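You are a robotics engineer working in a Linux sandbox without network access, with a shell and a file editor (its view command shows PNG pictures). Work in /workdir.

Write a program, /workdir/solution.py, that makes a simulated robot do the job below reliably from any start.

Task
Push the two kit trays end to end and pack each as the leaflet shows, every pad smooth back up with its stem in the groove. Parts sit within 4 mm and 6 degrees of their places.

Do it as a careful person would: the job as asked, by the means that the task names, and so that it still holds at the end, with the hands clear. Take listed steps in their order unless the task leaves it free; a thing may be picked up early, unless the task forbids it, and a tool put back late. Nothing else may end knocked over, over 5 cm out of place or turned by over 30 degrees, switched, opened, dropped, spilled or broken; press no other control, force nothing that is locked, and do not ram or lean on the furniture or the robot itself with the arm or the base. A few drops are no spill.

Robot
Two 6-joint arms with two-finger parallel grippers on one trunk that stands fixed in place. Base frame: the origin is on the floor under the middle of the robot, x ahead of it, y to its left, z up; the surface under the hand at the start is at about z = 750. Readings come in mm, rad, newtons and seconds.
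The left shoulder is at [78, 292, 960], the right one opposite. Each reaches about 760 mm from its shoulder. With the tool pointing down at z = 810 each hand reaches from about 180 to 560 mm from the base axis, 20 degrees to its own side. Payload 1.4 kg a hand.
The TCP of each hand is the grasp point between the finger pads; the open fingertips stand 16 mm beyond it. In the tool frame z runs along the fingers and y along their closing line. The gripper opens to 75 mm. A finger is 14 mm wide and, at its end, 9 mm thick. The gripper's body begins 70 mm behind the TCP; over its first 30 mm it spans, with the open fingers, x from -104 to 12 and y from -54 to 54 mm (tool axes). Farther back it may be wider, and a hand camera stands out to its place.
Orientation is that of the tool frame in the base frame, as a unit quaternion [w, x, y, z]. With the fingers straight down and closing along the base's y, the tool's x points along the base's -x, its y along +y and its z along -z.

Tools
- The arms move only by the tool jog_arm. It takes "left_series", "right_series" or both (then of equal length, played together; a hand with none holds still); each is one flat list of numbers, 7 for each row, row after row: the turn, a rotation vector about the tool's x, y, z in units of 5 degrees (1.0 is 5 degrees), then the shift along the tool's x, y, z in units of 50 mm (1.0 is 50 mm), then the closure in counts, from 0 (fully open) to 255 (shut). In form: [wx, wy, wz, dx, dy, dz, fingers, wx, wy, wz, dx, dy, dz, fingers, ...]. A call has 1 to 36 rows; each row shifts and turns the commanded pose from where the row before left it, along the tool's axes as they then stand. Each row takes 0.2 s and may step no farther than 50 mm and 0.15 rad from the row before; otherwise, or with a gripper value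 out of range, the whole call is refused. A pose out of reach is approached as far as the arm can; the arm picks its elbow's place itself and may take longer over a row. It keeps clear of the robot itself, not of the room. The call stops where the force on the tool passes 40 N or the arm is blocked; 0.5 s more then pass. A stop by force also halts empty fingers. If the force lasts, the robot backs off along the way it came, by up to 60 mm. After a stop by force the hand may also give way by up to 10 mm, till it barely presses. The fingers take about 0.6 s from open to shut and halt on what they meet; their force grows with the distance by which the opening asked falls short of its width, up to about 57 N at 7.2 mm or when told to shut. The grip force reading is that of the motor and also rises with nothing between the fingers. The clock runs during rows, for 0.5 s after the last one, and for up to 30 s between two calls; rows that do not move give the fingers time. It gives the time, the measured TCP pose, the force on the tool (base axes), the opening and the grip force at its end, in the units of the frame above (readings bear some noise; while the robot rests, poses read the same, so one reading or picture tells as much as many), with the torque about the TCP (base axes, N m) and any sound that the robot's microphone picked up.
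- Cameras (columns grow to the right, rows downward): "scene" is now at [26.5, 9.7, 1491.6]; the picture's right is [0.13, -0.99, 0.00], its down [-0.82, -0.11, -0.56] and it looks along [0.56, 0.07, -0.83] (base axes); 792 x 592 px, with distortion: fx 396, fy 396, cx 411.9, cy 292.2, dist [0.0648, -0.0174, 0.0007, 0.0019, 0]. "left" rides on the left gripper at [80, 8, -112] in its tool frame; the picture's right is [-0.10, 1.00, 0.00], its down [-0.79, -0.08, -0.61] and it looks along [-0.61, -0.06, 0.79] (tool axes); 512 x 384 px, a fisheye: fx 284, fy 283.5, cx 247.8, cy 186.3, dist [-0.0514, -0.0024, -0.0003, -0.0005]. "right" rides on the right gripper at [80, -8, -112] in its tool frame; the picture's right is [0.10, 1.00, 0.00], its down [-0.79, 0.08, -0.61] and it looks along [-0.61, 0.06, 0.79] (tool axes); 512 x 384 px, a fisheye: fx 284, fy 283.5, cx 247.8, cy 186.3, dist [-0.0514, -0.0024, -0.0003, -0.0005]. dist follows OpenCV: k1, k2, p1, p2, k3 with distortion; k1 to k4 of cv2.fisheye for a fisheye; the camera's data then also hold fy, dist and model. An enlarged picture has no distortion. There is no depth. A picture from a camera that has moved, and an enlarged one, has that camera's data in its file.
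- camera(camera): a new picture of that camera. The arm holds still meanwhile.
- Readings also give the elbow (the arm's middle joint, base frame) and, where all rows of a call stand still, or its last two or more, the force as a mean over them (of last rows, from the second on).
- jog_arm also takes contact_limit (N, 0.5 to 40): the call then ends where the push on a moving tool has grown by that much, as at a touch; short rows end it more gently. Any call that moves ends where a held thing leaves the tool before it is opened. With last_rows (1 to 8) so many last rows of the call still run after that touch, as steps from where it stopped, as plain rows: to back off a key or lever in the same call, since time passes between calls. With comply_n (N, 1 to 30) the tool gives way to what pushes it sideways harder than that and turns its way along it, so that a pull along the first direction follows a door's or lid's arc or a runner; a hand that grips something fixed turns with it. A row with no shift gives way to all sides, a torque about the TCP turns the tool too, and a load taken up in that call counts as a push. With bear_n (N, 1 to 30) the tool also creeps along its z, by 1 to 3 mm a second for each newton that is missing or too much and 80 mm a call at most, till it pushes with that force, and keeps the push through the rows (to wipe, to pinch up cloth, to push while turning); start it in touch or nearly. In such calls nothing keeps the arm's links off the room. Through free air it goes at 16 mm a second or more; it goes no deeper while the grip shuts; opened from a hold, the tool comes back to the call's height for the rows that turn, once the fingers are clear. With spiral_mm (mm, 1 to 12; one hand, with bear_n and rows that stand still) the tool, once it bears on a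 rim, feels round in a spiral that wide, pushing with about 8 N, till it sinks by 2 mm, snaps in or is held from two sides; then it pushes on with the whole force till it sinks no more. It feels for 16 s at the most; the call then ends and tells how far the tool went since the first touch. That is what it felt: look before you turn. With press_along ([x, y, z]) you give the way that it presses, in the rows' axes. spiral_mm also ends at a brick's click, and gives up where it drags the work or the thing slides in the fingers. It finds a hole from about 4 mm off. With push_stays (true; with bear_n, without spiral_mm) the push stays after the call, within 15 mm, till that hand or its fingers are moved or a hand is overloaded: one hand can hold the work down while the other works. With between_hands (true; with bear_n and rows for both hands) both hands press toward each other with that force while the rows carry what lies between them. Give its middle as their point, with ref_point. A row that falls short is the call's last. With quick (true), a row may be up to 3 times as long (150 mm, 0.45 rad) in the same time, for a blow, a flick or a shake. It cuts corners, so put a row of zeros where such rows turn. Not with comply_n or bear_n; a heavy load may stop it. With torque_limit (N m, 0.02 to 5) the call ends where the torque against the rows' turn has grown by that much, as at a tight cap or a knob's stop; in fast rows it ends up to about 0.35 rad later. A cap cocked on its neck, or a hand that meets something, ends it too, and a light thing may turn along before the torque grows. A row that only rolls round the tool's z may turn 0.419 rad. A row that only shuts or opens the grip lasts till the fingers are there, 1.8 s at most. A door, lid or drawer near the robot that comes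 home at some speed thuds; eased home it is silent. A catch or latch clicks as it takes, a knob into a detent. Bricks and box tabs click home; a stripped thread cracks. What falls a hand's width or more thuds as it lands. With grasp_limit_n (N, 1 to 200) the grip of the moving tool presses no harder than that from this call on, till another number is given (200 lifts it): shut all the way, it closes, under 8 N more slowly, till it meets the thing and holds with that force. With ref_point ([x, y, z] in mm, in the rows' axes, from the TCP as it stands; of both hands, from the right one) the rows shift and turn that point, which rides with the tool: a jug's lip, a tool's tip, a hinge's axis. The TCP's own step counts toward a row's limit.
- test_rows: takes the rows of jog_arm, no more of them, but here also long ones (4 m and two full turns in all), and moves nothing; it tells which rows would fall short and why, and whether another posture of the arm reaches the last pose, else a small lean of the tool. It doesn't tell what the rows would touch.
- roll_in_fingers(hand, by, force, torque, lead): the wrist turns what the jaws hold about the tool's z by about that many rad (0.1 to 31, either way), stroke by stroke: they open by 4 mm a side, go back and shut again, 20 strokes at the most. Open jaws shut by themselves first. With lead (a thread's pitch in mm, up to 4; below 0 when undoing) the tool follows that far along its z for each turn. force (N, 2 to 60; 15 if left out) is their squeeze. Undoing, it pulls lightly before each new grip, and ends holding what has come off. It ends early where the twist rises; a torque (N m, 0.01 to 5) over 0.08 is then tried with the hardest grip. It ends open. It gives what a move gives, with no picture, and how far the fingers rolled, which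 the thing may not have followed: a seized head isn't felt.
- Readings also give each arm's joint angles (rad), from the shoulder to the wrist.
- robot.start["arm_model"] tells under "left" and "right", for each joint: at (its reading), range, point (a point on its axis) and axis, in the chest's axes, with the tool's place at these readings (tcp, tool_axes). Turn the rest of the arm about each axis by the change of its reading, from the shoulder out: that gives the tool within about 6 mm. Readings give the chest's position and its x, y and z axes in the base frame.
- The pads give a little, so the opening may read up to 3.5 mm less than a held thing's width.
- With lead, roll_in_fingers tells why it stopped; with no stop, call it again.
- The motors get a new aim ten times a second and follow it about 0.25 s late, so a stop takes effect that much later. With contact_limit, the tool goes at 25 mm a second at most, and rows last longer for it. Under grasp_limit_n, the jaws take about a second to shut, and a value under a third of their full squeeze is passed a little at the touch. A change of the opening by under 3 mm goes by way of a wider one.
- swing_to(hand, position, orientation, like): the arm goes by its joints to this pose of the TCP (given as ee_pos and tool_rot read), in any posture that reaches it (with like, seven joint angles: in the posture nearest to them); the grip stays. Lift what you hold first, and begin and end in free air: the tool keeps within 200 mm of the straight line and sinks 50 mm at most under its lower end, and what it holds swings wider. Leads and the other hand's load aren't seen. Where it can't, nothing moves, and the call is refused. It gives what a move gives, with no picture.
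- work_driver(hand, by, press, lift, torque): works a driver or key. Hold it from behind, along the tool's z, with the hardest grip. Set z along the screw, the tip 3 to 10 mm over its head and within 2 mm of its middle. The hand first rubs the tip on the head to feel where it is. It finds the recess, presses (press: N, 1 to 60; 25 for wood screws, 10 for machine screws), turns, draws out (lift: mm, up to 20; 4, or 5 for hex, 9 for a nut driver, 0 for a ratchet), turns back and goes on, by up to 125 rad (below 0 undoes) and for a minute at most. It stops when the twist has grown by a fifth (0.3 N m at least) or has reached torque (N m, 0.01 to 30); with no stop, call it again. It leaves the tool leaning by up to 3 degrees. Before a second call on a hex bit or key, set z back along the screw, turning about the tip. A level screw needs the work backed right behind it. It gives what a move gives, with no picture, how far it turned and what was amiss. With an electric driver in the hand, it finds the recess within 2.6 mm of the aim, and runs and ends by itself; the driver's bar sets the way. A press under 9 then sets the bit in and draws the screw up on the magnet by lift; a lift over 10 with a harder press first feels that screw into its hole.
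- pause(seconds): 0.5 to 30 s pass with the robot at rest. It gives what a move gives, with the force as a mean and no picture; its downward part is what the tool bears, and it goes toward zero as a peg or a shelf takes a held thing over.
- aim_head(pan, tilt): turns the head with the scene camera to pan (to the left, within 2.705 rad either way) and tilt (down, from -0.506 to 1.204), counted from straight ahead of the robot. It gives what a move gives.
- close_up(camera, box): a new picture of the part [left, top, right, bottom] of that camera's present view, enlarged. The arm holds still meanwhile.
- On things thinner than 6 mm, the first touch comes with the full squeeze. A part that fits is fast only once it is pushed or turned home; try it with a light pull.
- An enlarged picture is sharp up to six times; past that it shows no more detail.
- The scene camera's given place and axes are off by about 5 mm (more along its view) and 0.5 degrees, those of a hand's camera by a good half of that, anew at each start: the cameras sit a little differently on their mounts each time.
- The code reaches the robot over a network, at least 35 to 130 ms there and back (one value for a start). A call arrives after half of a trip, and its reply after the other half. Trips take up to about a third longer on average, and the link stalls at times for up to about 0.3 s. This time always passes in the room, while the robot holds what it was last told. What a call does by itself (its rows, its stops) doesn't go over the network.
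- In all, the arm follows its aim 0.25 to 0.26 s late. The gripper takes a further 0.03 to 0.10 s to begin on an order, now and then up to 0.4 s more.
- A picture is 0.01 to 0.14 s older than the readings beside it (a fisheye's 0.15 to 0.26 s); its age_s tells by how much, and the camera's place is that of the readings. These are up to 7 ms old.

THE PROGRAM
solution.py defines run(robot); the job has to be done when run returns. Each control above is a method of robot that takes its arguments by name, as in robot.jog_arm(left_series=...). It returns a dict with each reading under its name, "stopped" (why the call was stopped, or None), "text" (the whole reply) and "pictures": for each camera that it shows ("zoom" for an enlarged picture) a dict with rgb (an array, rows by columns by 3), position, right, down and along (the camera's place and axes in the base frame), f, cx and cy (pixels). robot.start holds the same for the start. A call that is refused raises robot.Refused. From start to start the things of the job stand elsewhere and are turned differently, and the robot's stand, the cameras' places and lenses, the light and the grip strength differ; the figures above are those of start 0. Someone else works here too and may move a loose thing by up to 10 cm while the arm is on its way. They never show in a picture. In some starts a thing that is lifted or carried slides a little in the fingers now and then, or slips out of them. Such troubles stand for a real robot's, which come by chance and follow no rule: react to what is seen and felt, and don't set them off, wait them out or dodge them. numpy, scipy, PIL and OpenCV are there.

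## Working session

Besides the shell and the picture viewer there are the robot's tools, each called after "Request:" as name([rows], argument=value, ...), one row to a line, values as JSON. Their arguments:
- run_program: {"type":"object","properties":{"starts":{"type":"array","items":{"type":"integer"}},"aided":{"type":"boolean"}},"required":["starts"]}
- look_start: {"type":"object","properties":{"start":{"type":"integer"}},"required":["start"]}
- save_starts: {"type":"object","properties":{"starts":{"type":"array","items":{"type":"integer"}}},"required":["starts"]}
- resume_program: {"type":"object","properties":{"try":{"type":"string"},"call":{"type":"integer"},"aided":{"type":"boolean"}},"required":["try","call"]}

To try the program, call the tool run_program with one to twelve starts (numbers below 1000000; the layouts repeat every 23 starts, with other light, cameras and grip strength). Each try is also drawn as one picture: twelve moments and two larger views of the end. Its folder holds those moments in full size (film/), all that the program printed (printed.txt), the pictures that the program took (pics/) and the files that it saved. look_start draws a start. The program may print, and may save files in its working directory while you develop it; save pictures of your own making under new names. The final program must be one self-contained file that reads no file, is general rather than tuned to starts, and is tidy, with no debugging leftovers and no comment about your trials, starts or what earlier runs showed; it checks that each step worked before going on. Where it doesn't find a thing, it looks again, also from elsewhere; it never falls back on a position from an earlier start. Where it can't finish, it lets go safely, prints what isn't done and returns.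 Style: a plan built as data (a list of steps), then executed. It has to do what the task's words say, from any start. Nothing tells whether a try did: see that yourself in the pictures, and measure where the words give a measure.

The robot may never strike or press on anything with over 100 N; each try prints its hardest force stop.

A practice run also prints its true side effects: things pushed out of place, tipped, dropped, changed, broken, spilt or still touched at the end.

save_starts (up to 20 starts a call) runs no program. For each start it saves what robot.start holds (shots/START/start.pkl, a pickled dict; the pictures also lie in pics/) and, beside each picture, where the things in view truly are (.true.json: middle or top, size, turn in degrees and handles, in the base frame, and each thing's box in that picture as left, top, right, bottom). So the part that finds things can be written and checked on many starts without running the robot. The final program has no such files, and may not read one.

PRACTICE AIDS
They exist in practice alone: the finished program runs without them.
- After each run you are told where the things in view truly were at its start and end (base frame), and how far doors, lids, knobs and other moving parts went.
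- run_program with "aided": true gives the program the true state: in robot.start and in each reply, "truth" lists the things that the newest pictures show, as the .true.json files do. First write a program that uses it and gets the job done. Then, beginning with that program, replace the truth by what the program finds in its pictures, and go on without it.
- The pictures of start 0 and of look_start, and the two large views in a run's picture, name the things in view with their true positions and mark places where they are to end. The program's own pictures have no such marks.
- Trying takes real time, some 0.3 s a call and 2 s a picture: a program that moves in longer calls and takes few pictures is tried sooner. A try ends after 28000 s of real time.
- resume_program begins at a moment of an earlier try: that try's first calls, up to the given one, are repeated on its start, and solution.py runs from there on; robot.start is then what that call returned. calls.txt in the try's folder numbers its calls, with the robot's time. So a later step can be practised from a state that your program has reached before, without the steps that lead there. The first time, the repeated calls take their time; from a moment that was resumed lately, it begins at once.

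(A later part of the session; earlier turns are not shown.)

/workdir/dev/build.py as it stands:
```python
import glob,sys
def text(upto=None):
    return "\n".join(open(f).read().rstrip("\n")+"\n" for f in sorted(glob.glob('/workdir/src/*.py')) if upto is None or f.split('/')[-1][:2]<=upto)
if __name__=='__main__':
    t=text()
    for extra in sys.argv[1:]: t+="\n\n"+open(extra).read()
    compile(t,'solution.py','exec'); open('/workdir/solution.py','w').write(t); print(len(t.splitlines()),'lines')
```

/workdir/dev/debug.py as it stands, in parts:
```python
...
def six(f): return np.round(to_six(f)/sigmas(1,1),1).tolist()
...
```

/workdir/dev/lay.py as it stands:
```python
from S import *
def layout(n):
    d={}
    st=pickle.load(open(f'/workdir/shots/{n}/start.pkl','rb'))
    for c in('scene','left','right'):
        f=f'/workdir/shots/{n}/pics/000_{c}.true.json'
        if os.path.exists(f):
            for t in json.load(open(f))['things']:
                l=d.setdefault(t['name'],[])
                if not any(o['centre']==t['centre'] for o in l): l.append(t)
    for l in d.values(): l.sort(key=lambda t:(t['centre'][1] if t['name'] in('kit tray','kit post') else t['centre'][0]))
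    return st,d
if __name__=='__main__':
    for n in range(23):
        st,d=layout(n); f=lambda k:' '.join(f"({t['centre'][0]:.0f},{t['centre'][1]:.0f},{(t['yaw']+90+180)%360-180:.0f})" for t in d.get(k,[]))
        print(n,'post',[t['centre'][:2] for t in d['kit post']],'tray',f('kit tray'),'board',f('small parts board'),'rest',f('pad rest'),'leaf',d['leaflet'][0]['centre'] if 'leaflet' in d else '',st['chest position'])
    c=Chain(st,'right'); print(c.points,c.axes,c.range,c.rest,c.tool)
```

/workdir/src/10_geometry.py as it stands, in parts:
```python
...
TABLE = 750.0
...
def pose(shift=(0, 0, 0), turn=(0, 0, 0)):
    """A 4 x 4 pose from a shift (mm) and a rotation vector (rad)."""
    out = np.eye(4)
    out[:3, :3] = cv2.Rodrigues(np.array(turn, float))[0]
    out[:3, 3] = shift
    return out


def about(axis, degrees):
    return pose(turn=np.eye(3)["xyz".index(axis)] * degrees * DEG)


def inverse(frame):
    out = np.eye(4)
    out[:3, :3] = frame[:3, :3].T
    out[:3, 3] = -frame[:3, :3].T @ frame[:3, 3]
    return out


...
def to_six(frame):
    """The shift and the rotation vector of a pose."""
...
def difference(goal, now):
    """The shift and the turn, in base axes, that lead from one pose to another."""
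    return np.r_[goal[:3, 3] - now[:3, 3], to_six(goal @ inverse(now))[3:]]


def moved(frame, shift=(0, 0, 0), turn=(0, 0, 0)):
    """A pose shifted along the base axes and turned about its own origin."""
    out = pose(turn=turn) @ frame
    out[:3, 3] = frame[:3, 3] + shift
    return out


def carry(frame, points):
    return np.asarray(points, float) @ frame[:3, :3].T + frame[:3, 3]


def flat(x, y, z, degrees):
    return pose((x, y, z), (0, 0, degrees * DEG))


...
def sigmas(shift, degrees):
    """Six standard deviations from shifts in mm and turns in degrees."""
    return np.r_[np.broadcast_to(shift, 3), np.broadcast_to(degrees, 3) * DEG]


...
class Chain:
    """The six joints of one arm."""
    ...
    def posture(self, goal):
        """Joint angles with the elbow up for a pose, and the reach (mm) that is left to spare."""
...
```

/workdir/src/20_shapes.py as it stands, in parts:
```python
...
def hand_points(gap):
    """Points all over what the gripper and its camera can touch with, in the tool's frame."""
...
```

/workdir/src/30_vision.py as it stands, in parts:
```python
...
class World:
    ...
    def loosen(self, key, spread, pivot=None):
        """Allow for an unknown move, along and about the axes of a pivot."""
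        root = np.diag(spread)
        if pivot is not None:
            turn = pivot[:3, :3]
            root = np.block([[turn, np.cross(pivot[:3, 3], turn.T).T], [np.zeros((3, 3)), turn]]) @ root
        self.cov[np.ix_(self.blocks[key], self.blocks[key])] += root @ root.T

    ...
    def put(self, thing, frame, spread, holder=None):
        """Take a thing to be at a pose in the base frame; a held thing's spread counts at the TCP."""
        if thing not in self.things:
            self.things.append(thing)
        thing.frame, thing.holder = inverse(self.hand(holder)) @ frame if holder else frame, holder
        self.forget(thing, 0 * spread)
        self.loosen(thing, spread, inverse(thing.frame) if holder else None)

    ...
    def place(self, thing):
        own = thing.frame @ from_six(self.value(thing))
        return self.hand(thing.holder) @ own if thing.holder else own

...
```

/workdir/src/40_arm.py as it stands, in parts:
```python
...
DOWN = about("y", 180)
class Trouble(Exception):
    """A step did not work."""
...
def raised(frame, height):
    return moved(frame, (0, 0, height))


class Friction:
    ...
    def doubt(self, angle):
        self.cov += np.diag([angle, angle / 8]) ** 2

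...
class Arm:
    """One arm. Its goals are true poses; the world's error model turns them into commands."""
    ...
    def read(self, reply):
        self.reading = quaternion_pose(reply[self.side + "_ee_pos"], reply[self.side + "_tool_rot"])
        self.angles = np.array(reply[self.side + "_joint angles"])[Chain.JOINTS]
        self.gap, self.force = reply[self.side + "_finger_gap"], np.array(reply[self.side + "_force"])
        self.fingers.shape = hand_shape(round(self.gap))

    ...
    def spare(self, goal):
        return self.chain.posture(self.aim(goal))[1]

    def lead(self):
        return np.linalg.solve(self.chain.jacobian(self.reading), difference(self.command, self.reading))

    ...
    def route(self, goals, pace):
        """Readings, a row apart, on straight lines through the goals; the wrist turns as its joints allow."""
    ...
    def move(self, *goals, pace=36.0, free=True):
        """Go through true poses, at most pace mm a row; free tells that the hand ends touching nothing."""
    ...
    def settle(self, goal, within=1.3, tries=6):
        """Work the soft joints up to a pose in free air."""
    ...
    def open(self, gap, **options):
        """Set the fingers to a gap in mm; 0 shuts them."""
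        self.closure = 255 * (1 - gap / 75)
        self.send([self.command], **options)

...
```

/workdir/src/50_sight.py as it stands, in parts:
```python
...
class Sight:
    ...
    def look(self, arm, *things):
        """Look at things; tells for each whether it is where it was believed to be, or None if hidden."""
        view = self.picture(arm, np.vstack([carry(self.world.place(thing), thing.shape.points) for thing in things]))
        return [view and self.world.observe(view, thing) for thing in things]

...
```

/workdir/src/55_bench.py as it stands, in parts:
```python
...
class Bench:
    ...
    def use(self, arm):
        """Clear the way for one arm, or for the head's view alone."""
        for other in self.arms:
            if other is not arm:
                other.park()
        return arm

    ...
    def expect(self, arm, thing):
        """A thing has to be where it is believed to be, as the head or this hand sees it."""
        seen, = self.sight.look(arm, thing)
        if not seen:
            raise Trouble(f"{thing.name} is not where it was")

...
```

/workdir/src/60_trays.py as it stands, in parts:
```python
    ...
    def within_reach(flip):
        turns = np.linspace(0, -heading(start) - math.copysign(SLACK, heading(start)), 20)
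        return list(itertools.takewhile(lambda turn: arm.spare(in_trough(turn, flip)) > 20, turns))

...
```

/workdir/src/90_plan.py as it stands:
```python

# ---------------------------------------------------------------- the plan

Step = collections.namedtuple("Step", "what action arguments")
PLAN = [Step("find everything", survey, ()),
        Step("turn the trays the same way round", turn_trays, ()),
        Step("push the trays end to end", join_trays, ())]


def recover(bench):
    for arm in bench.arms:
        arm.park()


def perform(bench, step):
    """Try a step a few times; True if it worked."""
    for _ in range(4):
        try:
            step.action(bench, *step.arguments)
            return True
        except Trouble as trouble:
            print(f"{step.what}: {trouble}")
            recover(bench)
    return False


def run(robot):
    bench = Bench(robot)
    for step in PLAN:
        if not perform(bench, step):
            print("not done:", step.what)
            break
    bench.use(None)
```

View /workdir/v/a.png

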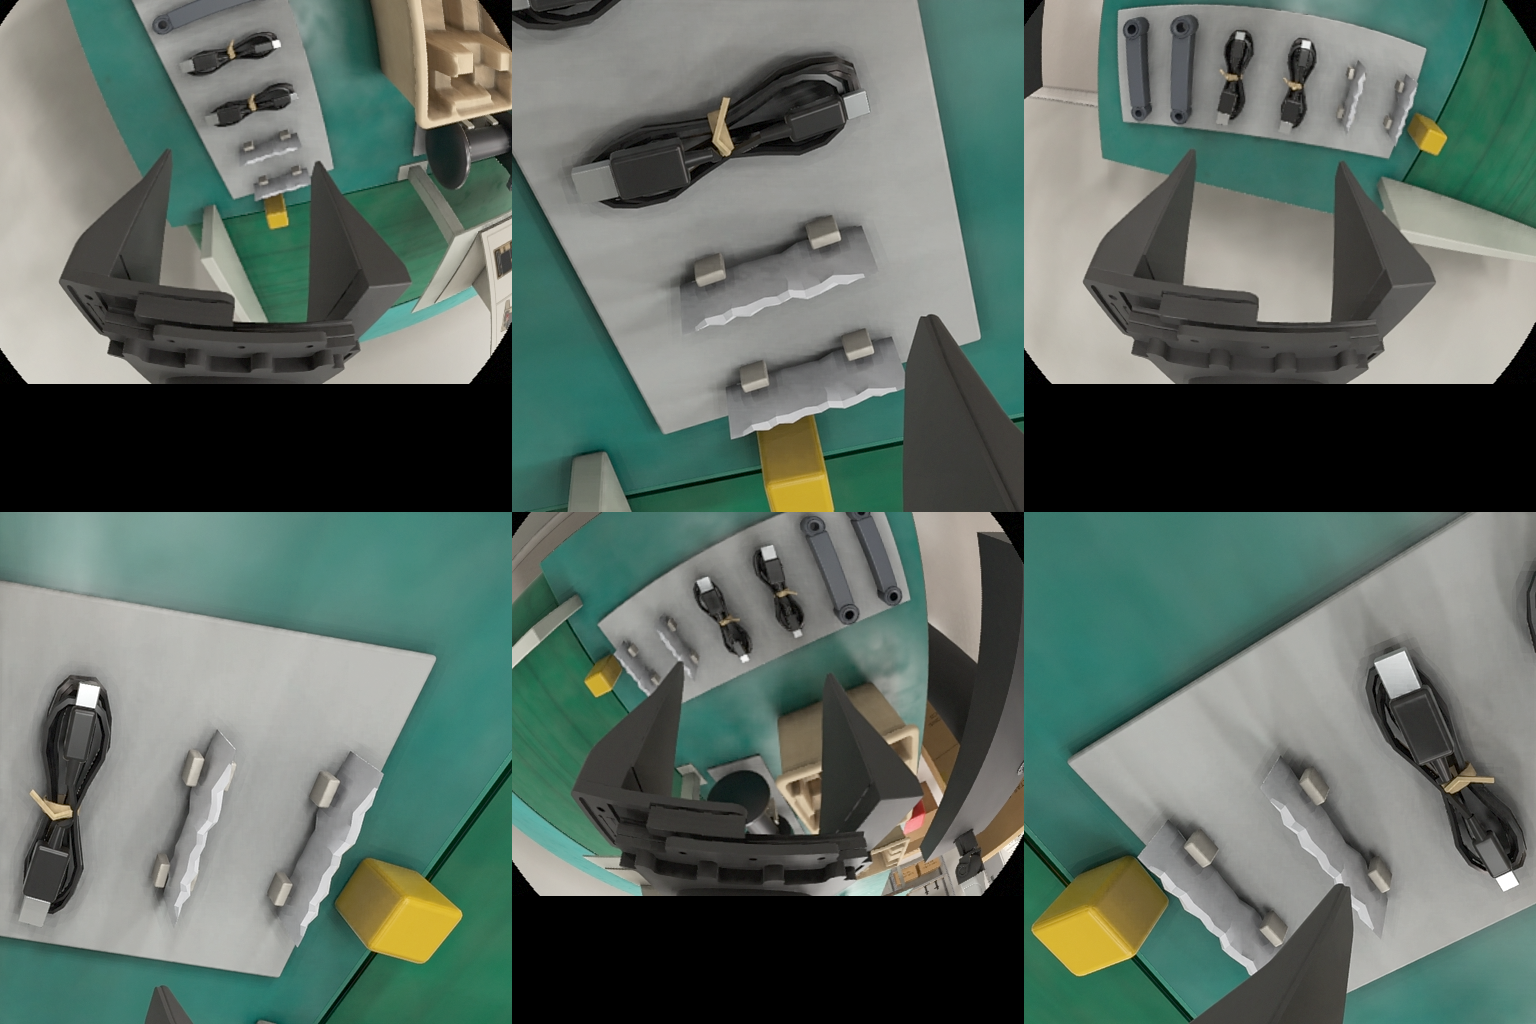

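```bash
cd /workdir; cat > src/70_parts.py <<'EOF'

# ---------------------------------------------------------------- packing the parts
# seat: a part's place in its tray; release: how far over it the fingers can bring it; stops: the
# heights over that at which it is lined up; rest: where on a tray it can lie for a new grip.
# corner: where the fingertips' lowest edge goes, in the part's frame; rolls, tilts and leans: the
# hand's attitudes to choose from; width: of what is gripped; force: the squeeze; mass: in kg.

Packing = collections.namedtuple("Packing", "seat release stops rest corner rolls tilts leans width force mass")
PACKING = {
    "post": Packing(pose((-10.6, 2.3, 53.3)) @ about("y", -3), -2, (102, 70, 36, 8), None,
                    (0.5, 44.9, 22), (0,), (38, 40, 42, 35, 30), (0,), 24, 200, 0.4),
    "link": Packing(pose((44.7, -40.5, 73.5)), 12, (22, 9), pose((-48, -20, 100)),
                    (0, 0, 9.2), (90, -90), (15, 20, 25, 10, 30, 5, 35, 40, 45), (0,), 17, 40, 0.05),
    "pad": Packing(pose((14, -27.8, 95)), 3.2, (14, 4), None,
                   (-62.5, 0, 2.5), (0,), (30, 35, 40, 45, 50), (0,), 8.4, 200, 0.08),
    "pouch": Packing(pose((-27.3, -76.7, 84.5)) @ about("y", -11) @ pose((0, 0, -15)), 1, (36, 18, 4), None,
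                     (-21, 0, 24), (0,), (20, 25, 15), (0, 3, 6, 9, 12, 15, 18), 6, 15, 0.01),
    "cable": Packing(pose((13, 87, 73)) @ about("y", 10.5), 4, (34, 16, 4), pose((14, -27.8, 103)),
                     (-3, 1.7, 3), (0,), (20, 25, 15, 30, 10, 35, 5), (0, 4, 8), 10, 25, 0.02)}
Grip = collections.namedtuple("Grip", "room arm pick hold")
CARRYING = TABLE + 128


def opening(packing):
    return packing.width + 20


def clearance(world, points, ignored):
    """The least distance from points to the things that lie about."""
    least = 50.0
    for thing in world.things:
        if thing is not ignored and not thing.holder:
            local = carry(inverse(world.place(thing)), points)
            local = local[np.linalg.norm(local - thing.shape.middle, axis=1) < 180]
            for planes in thing.shape.blockers if len(local) else ():
                least = min(least, (local @ planes[:, :3].T + planes[:, 3]).max(1).min())
    return least


def choose_grip(bench, part, source, goal):
    """The grip that leaves most room at both ends of a part's way; room below 0 means there is none."""
    packing, grips = PACKING[part.kind.name], []
    points = hand_points(opening(packing))
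    for arm, roll, (rank, tilt) in itertools.product(bench.arms, packing.rolls, enumerate(packing.tilts)):
        hold = about("z", roll) @ about("y", -tilt) @ DOWN @ pose((-7, 0, -16))
        corner = pose(packing.corner)
        there = min(arm.spare(raised(goal @ corner @ hold, height)) for height in (0, packing.stops[0]))
        outward = np.sign((source[:3, 3] - arm.chain.points[0]) @ source[:3, 1])
        for lean in packing.leans if there > 0 else ():
            pick = corner @ about("x", outward * lean) @ hold
            here = min(arm.spare(raised(source @ pick, height)) for height in (0, 20))
            if here > 0:
                room = min(there, here, 2 * clearance(bench.world, carry(source @ pick, points), part))
                grips.append((min(room, 16) - 0.3 * rank - 0.9 * lean, Grip(room - 3, arm, pick, corner @ hold)))
    return max(grips, key=lambda each: each[0])[1] if grips else Grip(-1000, None, None, None)


def cross_over(bench, arm, goal, part=None):
    """Bring a hand to a pose by way of a height that clears the trays."""
    def aloft(frame):
        points = carry(inverse(arm.hand) @ bench.place(part), part.shape.points) if part else [(0, 0, 20)]
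        return arm.within_reach(raised(frame, max(0, CARRYING - carry(frame, points)[:, 2].min())))

    arm.move(aloft(arm.hand), aloft(goal), goal)


def pick_up(bench, part, grip):
    packing, arm, world = PACKING[part.kind.name], bench.use(grip.arm), bench.world

    def over(distance):
        return bench.place(part) @ grip.pick @ pose((0, 0, -distance))

    arm.closure = 255 * (1 - opening(packing) / 75)
    cross_over(bench, arm, arm.within_reach(over(95)))
    bench.expect(arm, part)
    arm.move(over(32))
    bench.expect(arm, part)
    arm.settle(over(14), 2)
    arm.settle(over(0))
    arm.open(0, grasp_limit_n=packing.force)
    if abs(arm.gap - packing.width + 1) > 4:
        raise Trouble(f"{part.name} is not properly between the fingers ({arm.gap:.0f} mm)")
    slip = inverse(arm.hand) @ over(0)
    held = arm.hand @ pose((slip[0, 3], 0, slip[2, 3]), (0, to_six(slip)[4], 0)) @ inverse(grip.hold)
    world.put(part, held, sigmas((1.2, 1, 1.2), (1.5, 2.5, 1.5)), arm)
    arm.bear(packing.mass)
    arm.move(raised(arm.hand, 25), pace=15)


def check_hold(bench, arm, part):
    """See how a part sits in the fingers."""
    if arm.gap < PACKING[part.kind.name].width - 5:
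        raise Trouble(f"{part.name} slipped out of the fingers")
    bench.world.loosen(part, sigmas((1, 0.2, 1), (0.3, 2, 0.3)), inverse(part.frame))
    if not any(bench.sight.look(arm, part) + bench.sight.look(None, part)):
        raise Trouble(f"{part.name} is not seen in the fingers")


def put_down(bench, part, tray, seat, release, stops):
    packing, arm, world = PACKING[part.kind.name], part.holder, bench.world

    def over(height):
        return raised(bench.place(tray) @ seat, release + height) @ inverse(bench.place(part)) @ arm.hand

    cross_over(bench, arm, arm.within_reach(over(stops[0] + 25)), part)
    bench.expect(arm, tray)
    check_hold(bench, arm, part)
    arm.settle(over(stops[0]), 2)
    bench.expect(arm, tray)
    check_hold(bench, arm, part)
    for height in stops:
        arm.settle(over(height))
    arm.move(over(0), pace=6, free=False)
    if (arm.hand - over(0))[2, 3] > 5:
        raise Trouble(f"{part.name} does not go down into its place")
    arm.bear(0)
    arm.open(packing.width + 4)
    world.put(part, bench.place(tray) @ seat, sigmas(2.5, 4))
    arm.move(raised(arm.hand, 22), pace=10)
    arm.closure = 0
    arm.move(arm.within_reach(raised(arm.hand, 60)))


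def pack(bench, kind, index):
    """Put one part of a kind into a tray."""
    packing, tray = PACKING[kind], bench.trays[index]
    loose = [part for part in bench.things[kind] if part not in bench.packed]
    goal = bench.place(tray) @ packing.seat
    grips = {part: choose_grip(bench, part, bench.place(part), goal) for part in loose}
    part = max(loose, key=lambda each: min(grips[each].room, 10) - 0.01 * np.linalg.norm((bench.place(each) - goal)[:3, 3]))
    grip = grips[part]
    if grip.room < 0 and packing.rest is not None:
        routes = [(choose_grip(bench, part, bench.place(part), bench.place(stand) @ packing.rest),
                   choose_grip(bench, part, bench.place(stand) @ packing.rest, goal), stand) for stand in bench.trays]
        first, grip, stand = max(routes, key=lambda route: min(route[0].room, route[1].room))
        if min(first.room, grip.room) >= 0:
            pick_up(bench, part, first)
            put_down(bench, part, stand, packing.rest, 0, (16, 4))
    if grip.room < 0:
        raise Trouble(f"there is no grip that takes {part.name} to {tray.name}")
    pick_up(bench, part, grip)
    put_down(bench, part, tray, packing.seat, packing.release, packing.stops)
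    bench.packed[part] = tray
    bench.sight.look(grip.arm, tray, part)
EOF
python - <<'EOF'
p='src/40_arm.py'; s=open(p).read()
s=s.replace('''    def lead(self):
''','''    def within_reach(self, goal):
        """A pose, drawn in towards the shoulder as far as is needed."""
        inward = (self.chain.points[0] - goal[:3, 3]) * (1, 1, 0)
        for _ in range(12):
            if self.spare(goal) > 12 or np.linalg.norm(inward) < 380:
                break
            goal = moved(goal, 8 * inward / np.linalg.norm(inward))
        return goal

    def bear(self, load):
        """From now on the hand carries this many kg."""
        self.friction.doubt(0.03 * abs(load - self.load))
        self.load = load

    def lead(self):
''')
open(p,'w').write(s)
p='src/90_plan.py'; s=open(p).read()
s=s.replace('''join_trays, ())]
''','''join_trays, ())]
PLAN += [Step(f"pack a {kind} into the {side} tray", pack, (kind, index))
         for kind in ("post", "link", "pad", "pouch", "cable") for index, side in ((1, "left"), (0, "right"))]
''')
open(p,'w').write(s)
EOF
cat >> dev/debug.py <<'EOF'
_pick=pick_up; _put=put_down; _open=Arm.open; _pack=pack
def pick_up(bench,part,grip):
    print(f' pick {part.name} {grip.arm.side} room {grip.room:.0f} at {six(bench.place(part))} grip {six(grip.pick@inverse(DOWN))}')
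    _pick(bench,part,grip); a=grip.arm; print('  lifted gap',a.gap,'F',a.force,'lead',a.lead()*1e3,'bias',a.friction.mean[:,0]*1e3,'band',a.friction.mean[:,1]*1e3)
def put_down(bench,part,tray,seat,release,stops):
    _cur[:]=bench,part,tray,seat
    try: _put(bench,part,tray,seat,release,stops)
    finally: _cur[:]=[]
_cur=[]
def _op(self,gap,**k):
    if _cur: b,p,t,s=_cur; print('  release at',six(inverse(b.place(t)@s)@b.place(p)),'F',self.force,'lead',self.lead()*1e3,'bias',self.friction.mean[:,0]*1e3)
    h=self.hand; _open(self,gap,**k); print(f'  open {gap:.0f}: gap {self.gap} force {_rb[0].last[self.side+"_grasp_force"]} hand moved',np.round(difference(self.hand,h)/sigmas(1,1),1).tolist())
Arm.open=_op
def pack(bench,kind,index):
    _pack(bench,kind,index)
    for p,t in bench.packed.items():
        if p.kind.name==kind and t is bench.trays[index]: print(' PACKED',p.name,'off',six(inverse(bench.place(t)@PACKING[kind].seat)@bench.place(p)),'tray',six(bench.place(t)))
PLAN[:]=[s._replace(action=pack) if s.action is _pack else s for s in PLAN]
EOF
echo "STOP=3" > dev/x_cfg.py; python dev/build.py dev/debug.py dev/x_cfg.py
```

```text
1450 lines
```

Request:
run_program(starts=[14], aided=true)

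```text
start 14: the program crashed; ended at 122 s after 78 calls; force stops 0; side effects: none; picture: runs/018_start14/film.png
truly, at the start (base frame, mm): kit post middle [568.0, 99.0, 804.0], turned 0.0 degrees; kit link arm middle [341.0, -391.0, 764.0], turned -90.0 degrees; kit charging pad middle [367.0, 382.0, 788.0], turned -79.0 degrees; kit screw pouch middle [546.0, -399.0, 771.0], turned -92.0 degrees; kit cable bundle middle [439.0, -395.0, 764.0], turned -94.0 degrees; kit tray middle [397.0, -136.0, 801.0], turned -80.0 degrees; kit post middle [568.0, -146.0, 804.0], turned 0.0 degrees; kit link arm middle [389.0, -393.0, 764.0], turned -93.0 degrees; kit charging pad middle [511.0, 402.0, 788.0], turned -84.0 degrees; kit screw pouch middle [596.0, -401.0, 771.0], turned -92.0 degrees; kit cable bundle middle [495.0, -397.0, 764.0], turned -91.0 degrees; kit tray middle [401.0, 154.0, 801.0], turned 90.0 degrees; post rest middle [558.0, -25.0, 775.0], turned -90.0 degrees; pad rest middle [439.0, 392.0, 767.0], turned -82.0 degrees; small parts board middle [461.0, -396.0, 759.0], turned -92.0 degrees; leaflet middle [718.0, -10.0, 1017.0], turned -91.0 degrees
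truly, at the end (base frame, mm): kit post middle [568.0, 99.0, 804.0], turned 0.0 degrees; kit link arm middle [341.0, -391.0, 764.0], turned -90.0 degrees; kit charging pad middle [367.0, 382.0, 788.0], turned -79.0 degrees; kit screw pouch middle [546.0, -399.0, 771.0], turned -92.0 degrees; kit cable bundle middle [439.0, -395.0, 764.0], turned -94.0 degrees; kit tray middle [397.0, -136.0, 801.0], turned -80.0 degrees; kit post middle [568.0, -146.0, 804.0], turned 0.0 degrees; kit link arm middle [389.0, -393.0, 764.0], turned -93.0 degrees; kit charging pad middle [511.0, 402.0, 788.0], turned -84.0 degrees; kit screw pouch middle [596.0, -401.0, 771.0], turned -92.0 degrees; kit cable bundle middle [495.0, -397.0, 764.0], turned -91.0 degrees; kit tray middle [384.0, 148.0, 801.0], turned -12.0 degrees; pad rest middle [439.0, 392.0, 767.0], turned -82.0 degrees; post rest middle [558.0, -25.0, 775.0], turned -90.0 degrees; small parts board middle [461.0, -396.0, 759.0], turned -92.0 degrees
 0.2, 0.0, -0.4]
  settle l x1 [0.1, -0.7, 0.9, 0.0, -0.0, 0.1]
  settle l x1 [-0.6, 0.3, -0.4, -0.1, -0.1, 0.1]
TROUBLE the left arm can't reach there
Traceback (most recent call last):
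  File "solution.py", line 1427, in _once
    try: step.action(bench,*step.arguments); return True
         ~~~~~~~~~~~^^^^^^^^^^^^^^^^^^^^^^^
  File "solution.py", line 1128, in turn_trays
    slide(bench, tray, lambda: flat(bench.row[2], y, TABLE, heading(now)), 5)
    ~~~~~^^^^^^^^^^^^^^^^^^^^^^^^^^^^^^^^^^^^^^^^^^^^^^^^^^^^^^^^^^^^^^^^^^^^
  File "solution.py", line 1073, in slide
    push(bench, tray, aim, spot)
    ~~~~^^^^^^^^^^^^^^^^^^^^^^^^
  File "solution.py", line 1415, in push
    _push(bench,tray,goal,spot); print(f'  -> left {shortfall(spot,bench.place(tray),goal):.1f} at {six(bench.place(tray))}')
    ~~~~~^^^^^^^^^^^^^^^^^^^^^^
  File "solution.py", line 1055, in push
    arm.move(moved(start, way * (gone + needed + max(free - 2, 0))), pace=15, free=False)
    ~~~~~~~~^^^^^^^^^^^^^^^^^^^^^^^^^^^^^^^^^^^^^^^^^^^^^^^^^^^^^^^^^^^^^^^^^^^^^^^^^^^^^
  File "solution.py", line 788, in move
    raise Trouble(f"the {self.side} arm can't reach there")
<run_path>.Trouble: the left arm can't reach there

During handling of the above exception, another exception occurred:

Traceback (most recent call last):
  File "solution.py", line 1410, in run
    else: _run(r)
          ~~~~^^^
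  File "solution.py", line 1329, in run
    if not perform(bench, step):
           ~~~~~~~^^^^^^^^^^^^^
  File "solution.py", line 1401, in perform
    return _perform(bench,step) if RETRY else _once(bench,step)
                                              ~~~~~^^^^^^^^^^^^
  File "solution.py", line 1429, in _once
    print('TROUBLE',e); recover(bench); return False
                        ~~~~~~~^^^^^^^
  File "solution.py", line 1311, in recover
    arm.park()
    ~~~~~~~~^^
  File "solution.py", line 833, in park
    self.move(raised(here, max(0, 960 - here[2, 3])), flat(190, 500 * outward, 1020, 30 * outward) @ DOWN)
    ~~~~~~~~~^^^^^^^^^^^^^^^^^^^^^^^^^^^^^^^^^^^^^^^^^^^^^^^^^^^^^^^^^^^^^^^^^^^^^^^^^^^^^^^^^^^^^^^^^^^^^
  File "solution.py", line 788, in move
    raise Trouble(f"the {self.side} arm can't reach there")
<run_path>.Trouble: the left arm can't reach there
```

```bash
cd /workdir; R=runs/$(ls runs | tail -1); echo $R; grep -vE "admit| True |settle . x[01] " $R/printed.txt | cut -c1-150
```

```text
runs/018_start14
== 0 find everything call 0 t 0 real 0
  v20 r tray 1: None 0.92 L96 d=[-0.2, 0.0, 0.1, -0.0, 0.0, -0.0]
  v23 l tray 2: None 1.00 L88 d=[-0.1, -0.0, 0.1, -0.0, 0.0, -0.0]
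== 1 turn the trays the same way round call 35 t 59 real 96
 push tray 1 at [-73.5   0. ] way [1 0] need 27.4 from [412.5, 152.5, 750.0, 0.1, -0.1, 179.4]
    hand in thing [-82.9, 0.0, 107.1, 0.8, -0.6, 179.6] F [ 4.8 -1.3  0. ]
    hand in thing [-83.3, -0.1, 107.4, 1.3, -0.4, 179.5] F [ 4.1 -1.5  0. ]
    hand in thing [-83.2, -0.6, 106.7, 0.9, -0.4, 179.5] F [ 3.8 -0.4 -0.8]
    hand in thing [-83.3, -0.5, 106.7, 0.9, -0.4, 179.5] F [ 2.3 -0.2  0. ]
    hand in thing [-83.2, -0.6, 106.7, 0.9, -0.3, 179.5] F [ 1.4 -0.7 -0.7]
    hand in thing [-83.3, -0.6, 106.7, 0.9, -0.3, 179.5] F [ 3.  -0.3 -0.3]
    hand in thing [-83.3, -0.2, 106.8, 0.9, -0.3, 179.6] F [ 2.6 -1.2  0.1]
    hand in thing [-83.2, 0.1, 106.7, 0.8, -0.5, 179.5] F [2.8 0.  0.6]
  -> left 1.9 at [386.9, 152.2, 750.1, 0.3, -0.2, 179.9]
    hand in thing [-13.4, -17.7, 102.6, 0.4, -0.4, 162.3] F [-4.   1.   0.7]
    hand in thing [-13.3, -16.7, 104.3, 0.7, 0.3, 162.3] F [-3.3  0.2 -0.2]
    hand in thing [-14.0, -14.3, 105.6, 0.4, 0.1, 161.3] F [-3.7  1.3  0.6]
    hand in thing [-15.1, -12.9, 108.1, 0.2, 2.0, 156.3] F [-3.6  1.1  0. ]
 push tray 1 at [  0 105] way [0 1] need 8.1 from [393.3, 147.3, 750.1, 0.2, 0.0, 77.9]
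TROUBLE the left arm can't reach there
Traceback (most recent call last):
  File "solution.py", line 1427, in _once
    try: step.action(bench,*step.arguments); return True
         ~~~~~~~~~~~^^^^^^^^^^^^^^^^^^^^^^^
  File "solution.py", line 1128, in turn_trays
    slide(bench, tray, lambda: flat(bench.row[2], y, TABLE, heading(now)), 5)
    ~~~~~^^^^^^^^^^^^^^^^^^^^^^^^^^^^^^^^^^^^^^^^^^^^^^^^^^^^^^^^^^^^^^^^^^^^
  File "solution.py", line 1073, in slide
    push(bench, tray, aim, spot)
    ~~~~^^^^^^^^^^^^^^^^^^^^^^^^
  File "solution.py", line 1415, in push
    _push(bench,tray,goal,spot); print(f'  -> left {shortfall(spot,bench.place(tray),goal):.1f} at {six(bench.place(tray))}')
    ~~~~~^^^^^^^^^^^^^^^^^^^^^^
  File "solution.py", line 1055, in push
    arm.move(moved(start, way * (gone + needed + max(free - 2, 0))), pace=15, free=False)
    ~~~~~~~~^^^^^^^^^^^^^^^^^^^^^^^^^^^^^^^^^^^^^^^^^^^^^^^^^^^^^^^^^^^^^^^^^^^^^^^^^^^^^
  File "solution.py", line 788, in move
    raise Trouble(f"the {self.side} arm can't reach there")
<run_path>.Trouble: the left arm can't reach there

During handling of the above exception, another exception occurred:

Traceback (most recent call last):
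  File "solution.py", line 1410, in run
    else: _run(r)
          ~~~~^^^
  File "solution.py", line 1329, in run
    if not perform(bench, step):
           ~~~~~~~^^^^^^^^^^^^^
  File "solution.py", line 1401, in perform
    return _perform(bench,step) if RETRY else _once(bench,step)
                                              ~~~~~^^^^^^^^^^^^
  File "solution.py", line 1429, in _once
    print('TROUBLE',e); recover(bench); return False
                        ~~~~~~~^^^^^^^
  File "solution.py", line 1311, in recover
    arm.park()
    ~~~~~~~~^^
  File "solution.py", line 833, in park
    self.move(raised(here, max(0, 960 - here[2, 3])), flat(190, 500 * outward, 1020, 30 * outward) @ DOWN)
    ~~~~~~~~~^^^^^^^^^^^^^^^^^^^^^^^^^^^^^^^^^^^^^^^^^^^^^^^^^^^^^^^^^^^^^^^^^^^^^^^^^^^^^^^^^^^^^^^^^^^^^
  File "solution.py", line 788, in move
    raise Trouble(f"the {self.side} arm can't reach there")
<run_path>.Trouble: the left arm can't reach there
```

```bash
cd /workdir/dev; python - <<'EOF'
from lay import *
st,d=layout(14)
for s,o in(('left',1),('right',-1)):
    c=Chain(st,s); print(c.range.T)
    for p in((190,500,1020,30,0),(220,520,1020,40,0),(200,540,1000,45,0),(200,560,1000,50,15),(180,560,1000,60,15)):
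        g=flat(p[0],p[1]*o,p[2],p[3]*o)@about('y',-p[4])@DOWN; a,sp=c.posture(g); print(p,a.round(2),round(sp))
EOF
```

```text
[[-2.58 -1.54  0.03 -1.54  0.03 -2.06]
 [ 3.02  2.06  3.05  1.54  3.11  2.06]]
(190, 500, 1020, 30, 0) [-0.92  0.03  1.63  1.47  1.57 -0.4 ] 12
(220, 520, 1020, 40, 0) [-0.91  0.17  1.48  1.49  1.57 -0.21] 9
(200, 540, 1000, 45, 0) [-1.01  0.19  1.54  1.41  1.57 -0.22] 25
(200, 560, 1000, 50, 15) [-1.08  0.02  1.72  1.15  1.52 -0.2 ] 77
(180, 560, 1000, 60, 15) [-1.14 -0.02  1.75  1.15  1.55 -0.09] 78
[[-2.58 -1.54  0.03 -1.54  0.03 -2.06]
 [ 3.02  2.06  3.05  1.54  3.11  2.06]]
(190, 500, 1020, 30, 0) [-0.92  0.03  1.63  1.47  1.57 -0.4 ] 12
(220, 520, 1020, 40, 0) [-0.91  0.17  1.48  1.49  1.57 -0.21] 9
(200, 540, 1000, 45, 0) [-1.01  0.19  1.54  1.41  1.57 -0.22] 25
(200, 560, 1000, 50, 15) [-1.08  0.02  1.72  1.15  1.52 -0.2 ] 77
(180, 560, 1000, 60, 15) [-1.14 -0.02  1.75  1.15  1.55 -0.09] 78
```

```bash
cd /workdir; ls; ls src dev; wc -l src/*
```

```text
dev
pics
runs
shots
solution.py
src
start0
v
dev:
S.py
base.py
build.py
bundle.py
bundle2.py
cal8.pkl
cal8.py
cam.py
cloud.npy
debug.py
eyes.pkl
eyes2.pkl
f_cab.py
f_cab2.py
f_fing.py
f_fing2.py
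f_fing3.py
f_link.py
f_link2.py
f_post.py
fing.pkl
fit0.py
fit1.py
fuse.py
kerr.py
kin.py
lay.py
leaf.py
leaf2.py
leaf3.py
leaf4.py
leaf5.py
lib0.py
mvs.pkl
mvs.py
padrel.pkl
places.py
planviews.py
post.pkl
pv2.py
pv3.py
reach.py
reach2.py
reach3.py
shp.py
slices.py
t1.pkl
t1.py
t2.py
t_fric.py
t_search.py
tours.txt
trk.py
tv.py
v15.pkl
views0.pkl
views1.pkl
x_cfg.py
x_fric.py
x_probe.py
x_push.py
x_survey.py

src:
10_geometry.py
20_shapes.py
30_vision.py
40_arm.py
50_sight.py
55_bench.py
60_trays.py
70_parts.py
90_plan.py
  163 src/10_geometry.py
  112 src/20_shapes.py
  375 src/30_vision.py
  182 src/40_arm.py
  106 src/50_sight.py
   67 src/55_bench.py
  141 src/60_trays.py
  144 src/70_parts.py
   35 src/90_plan.py
 1325 total
```

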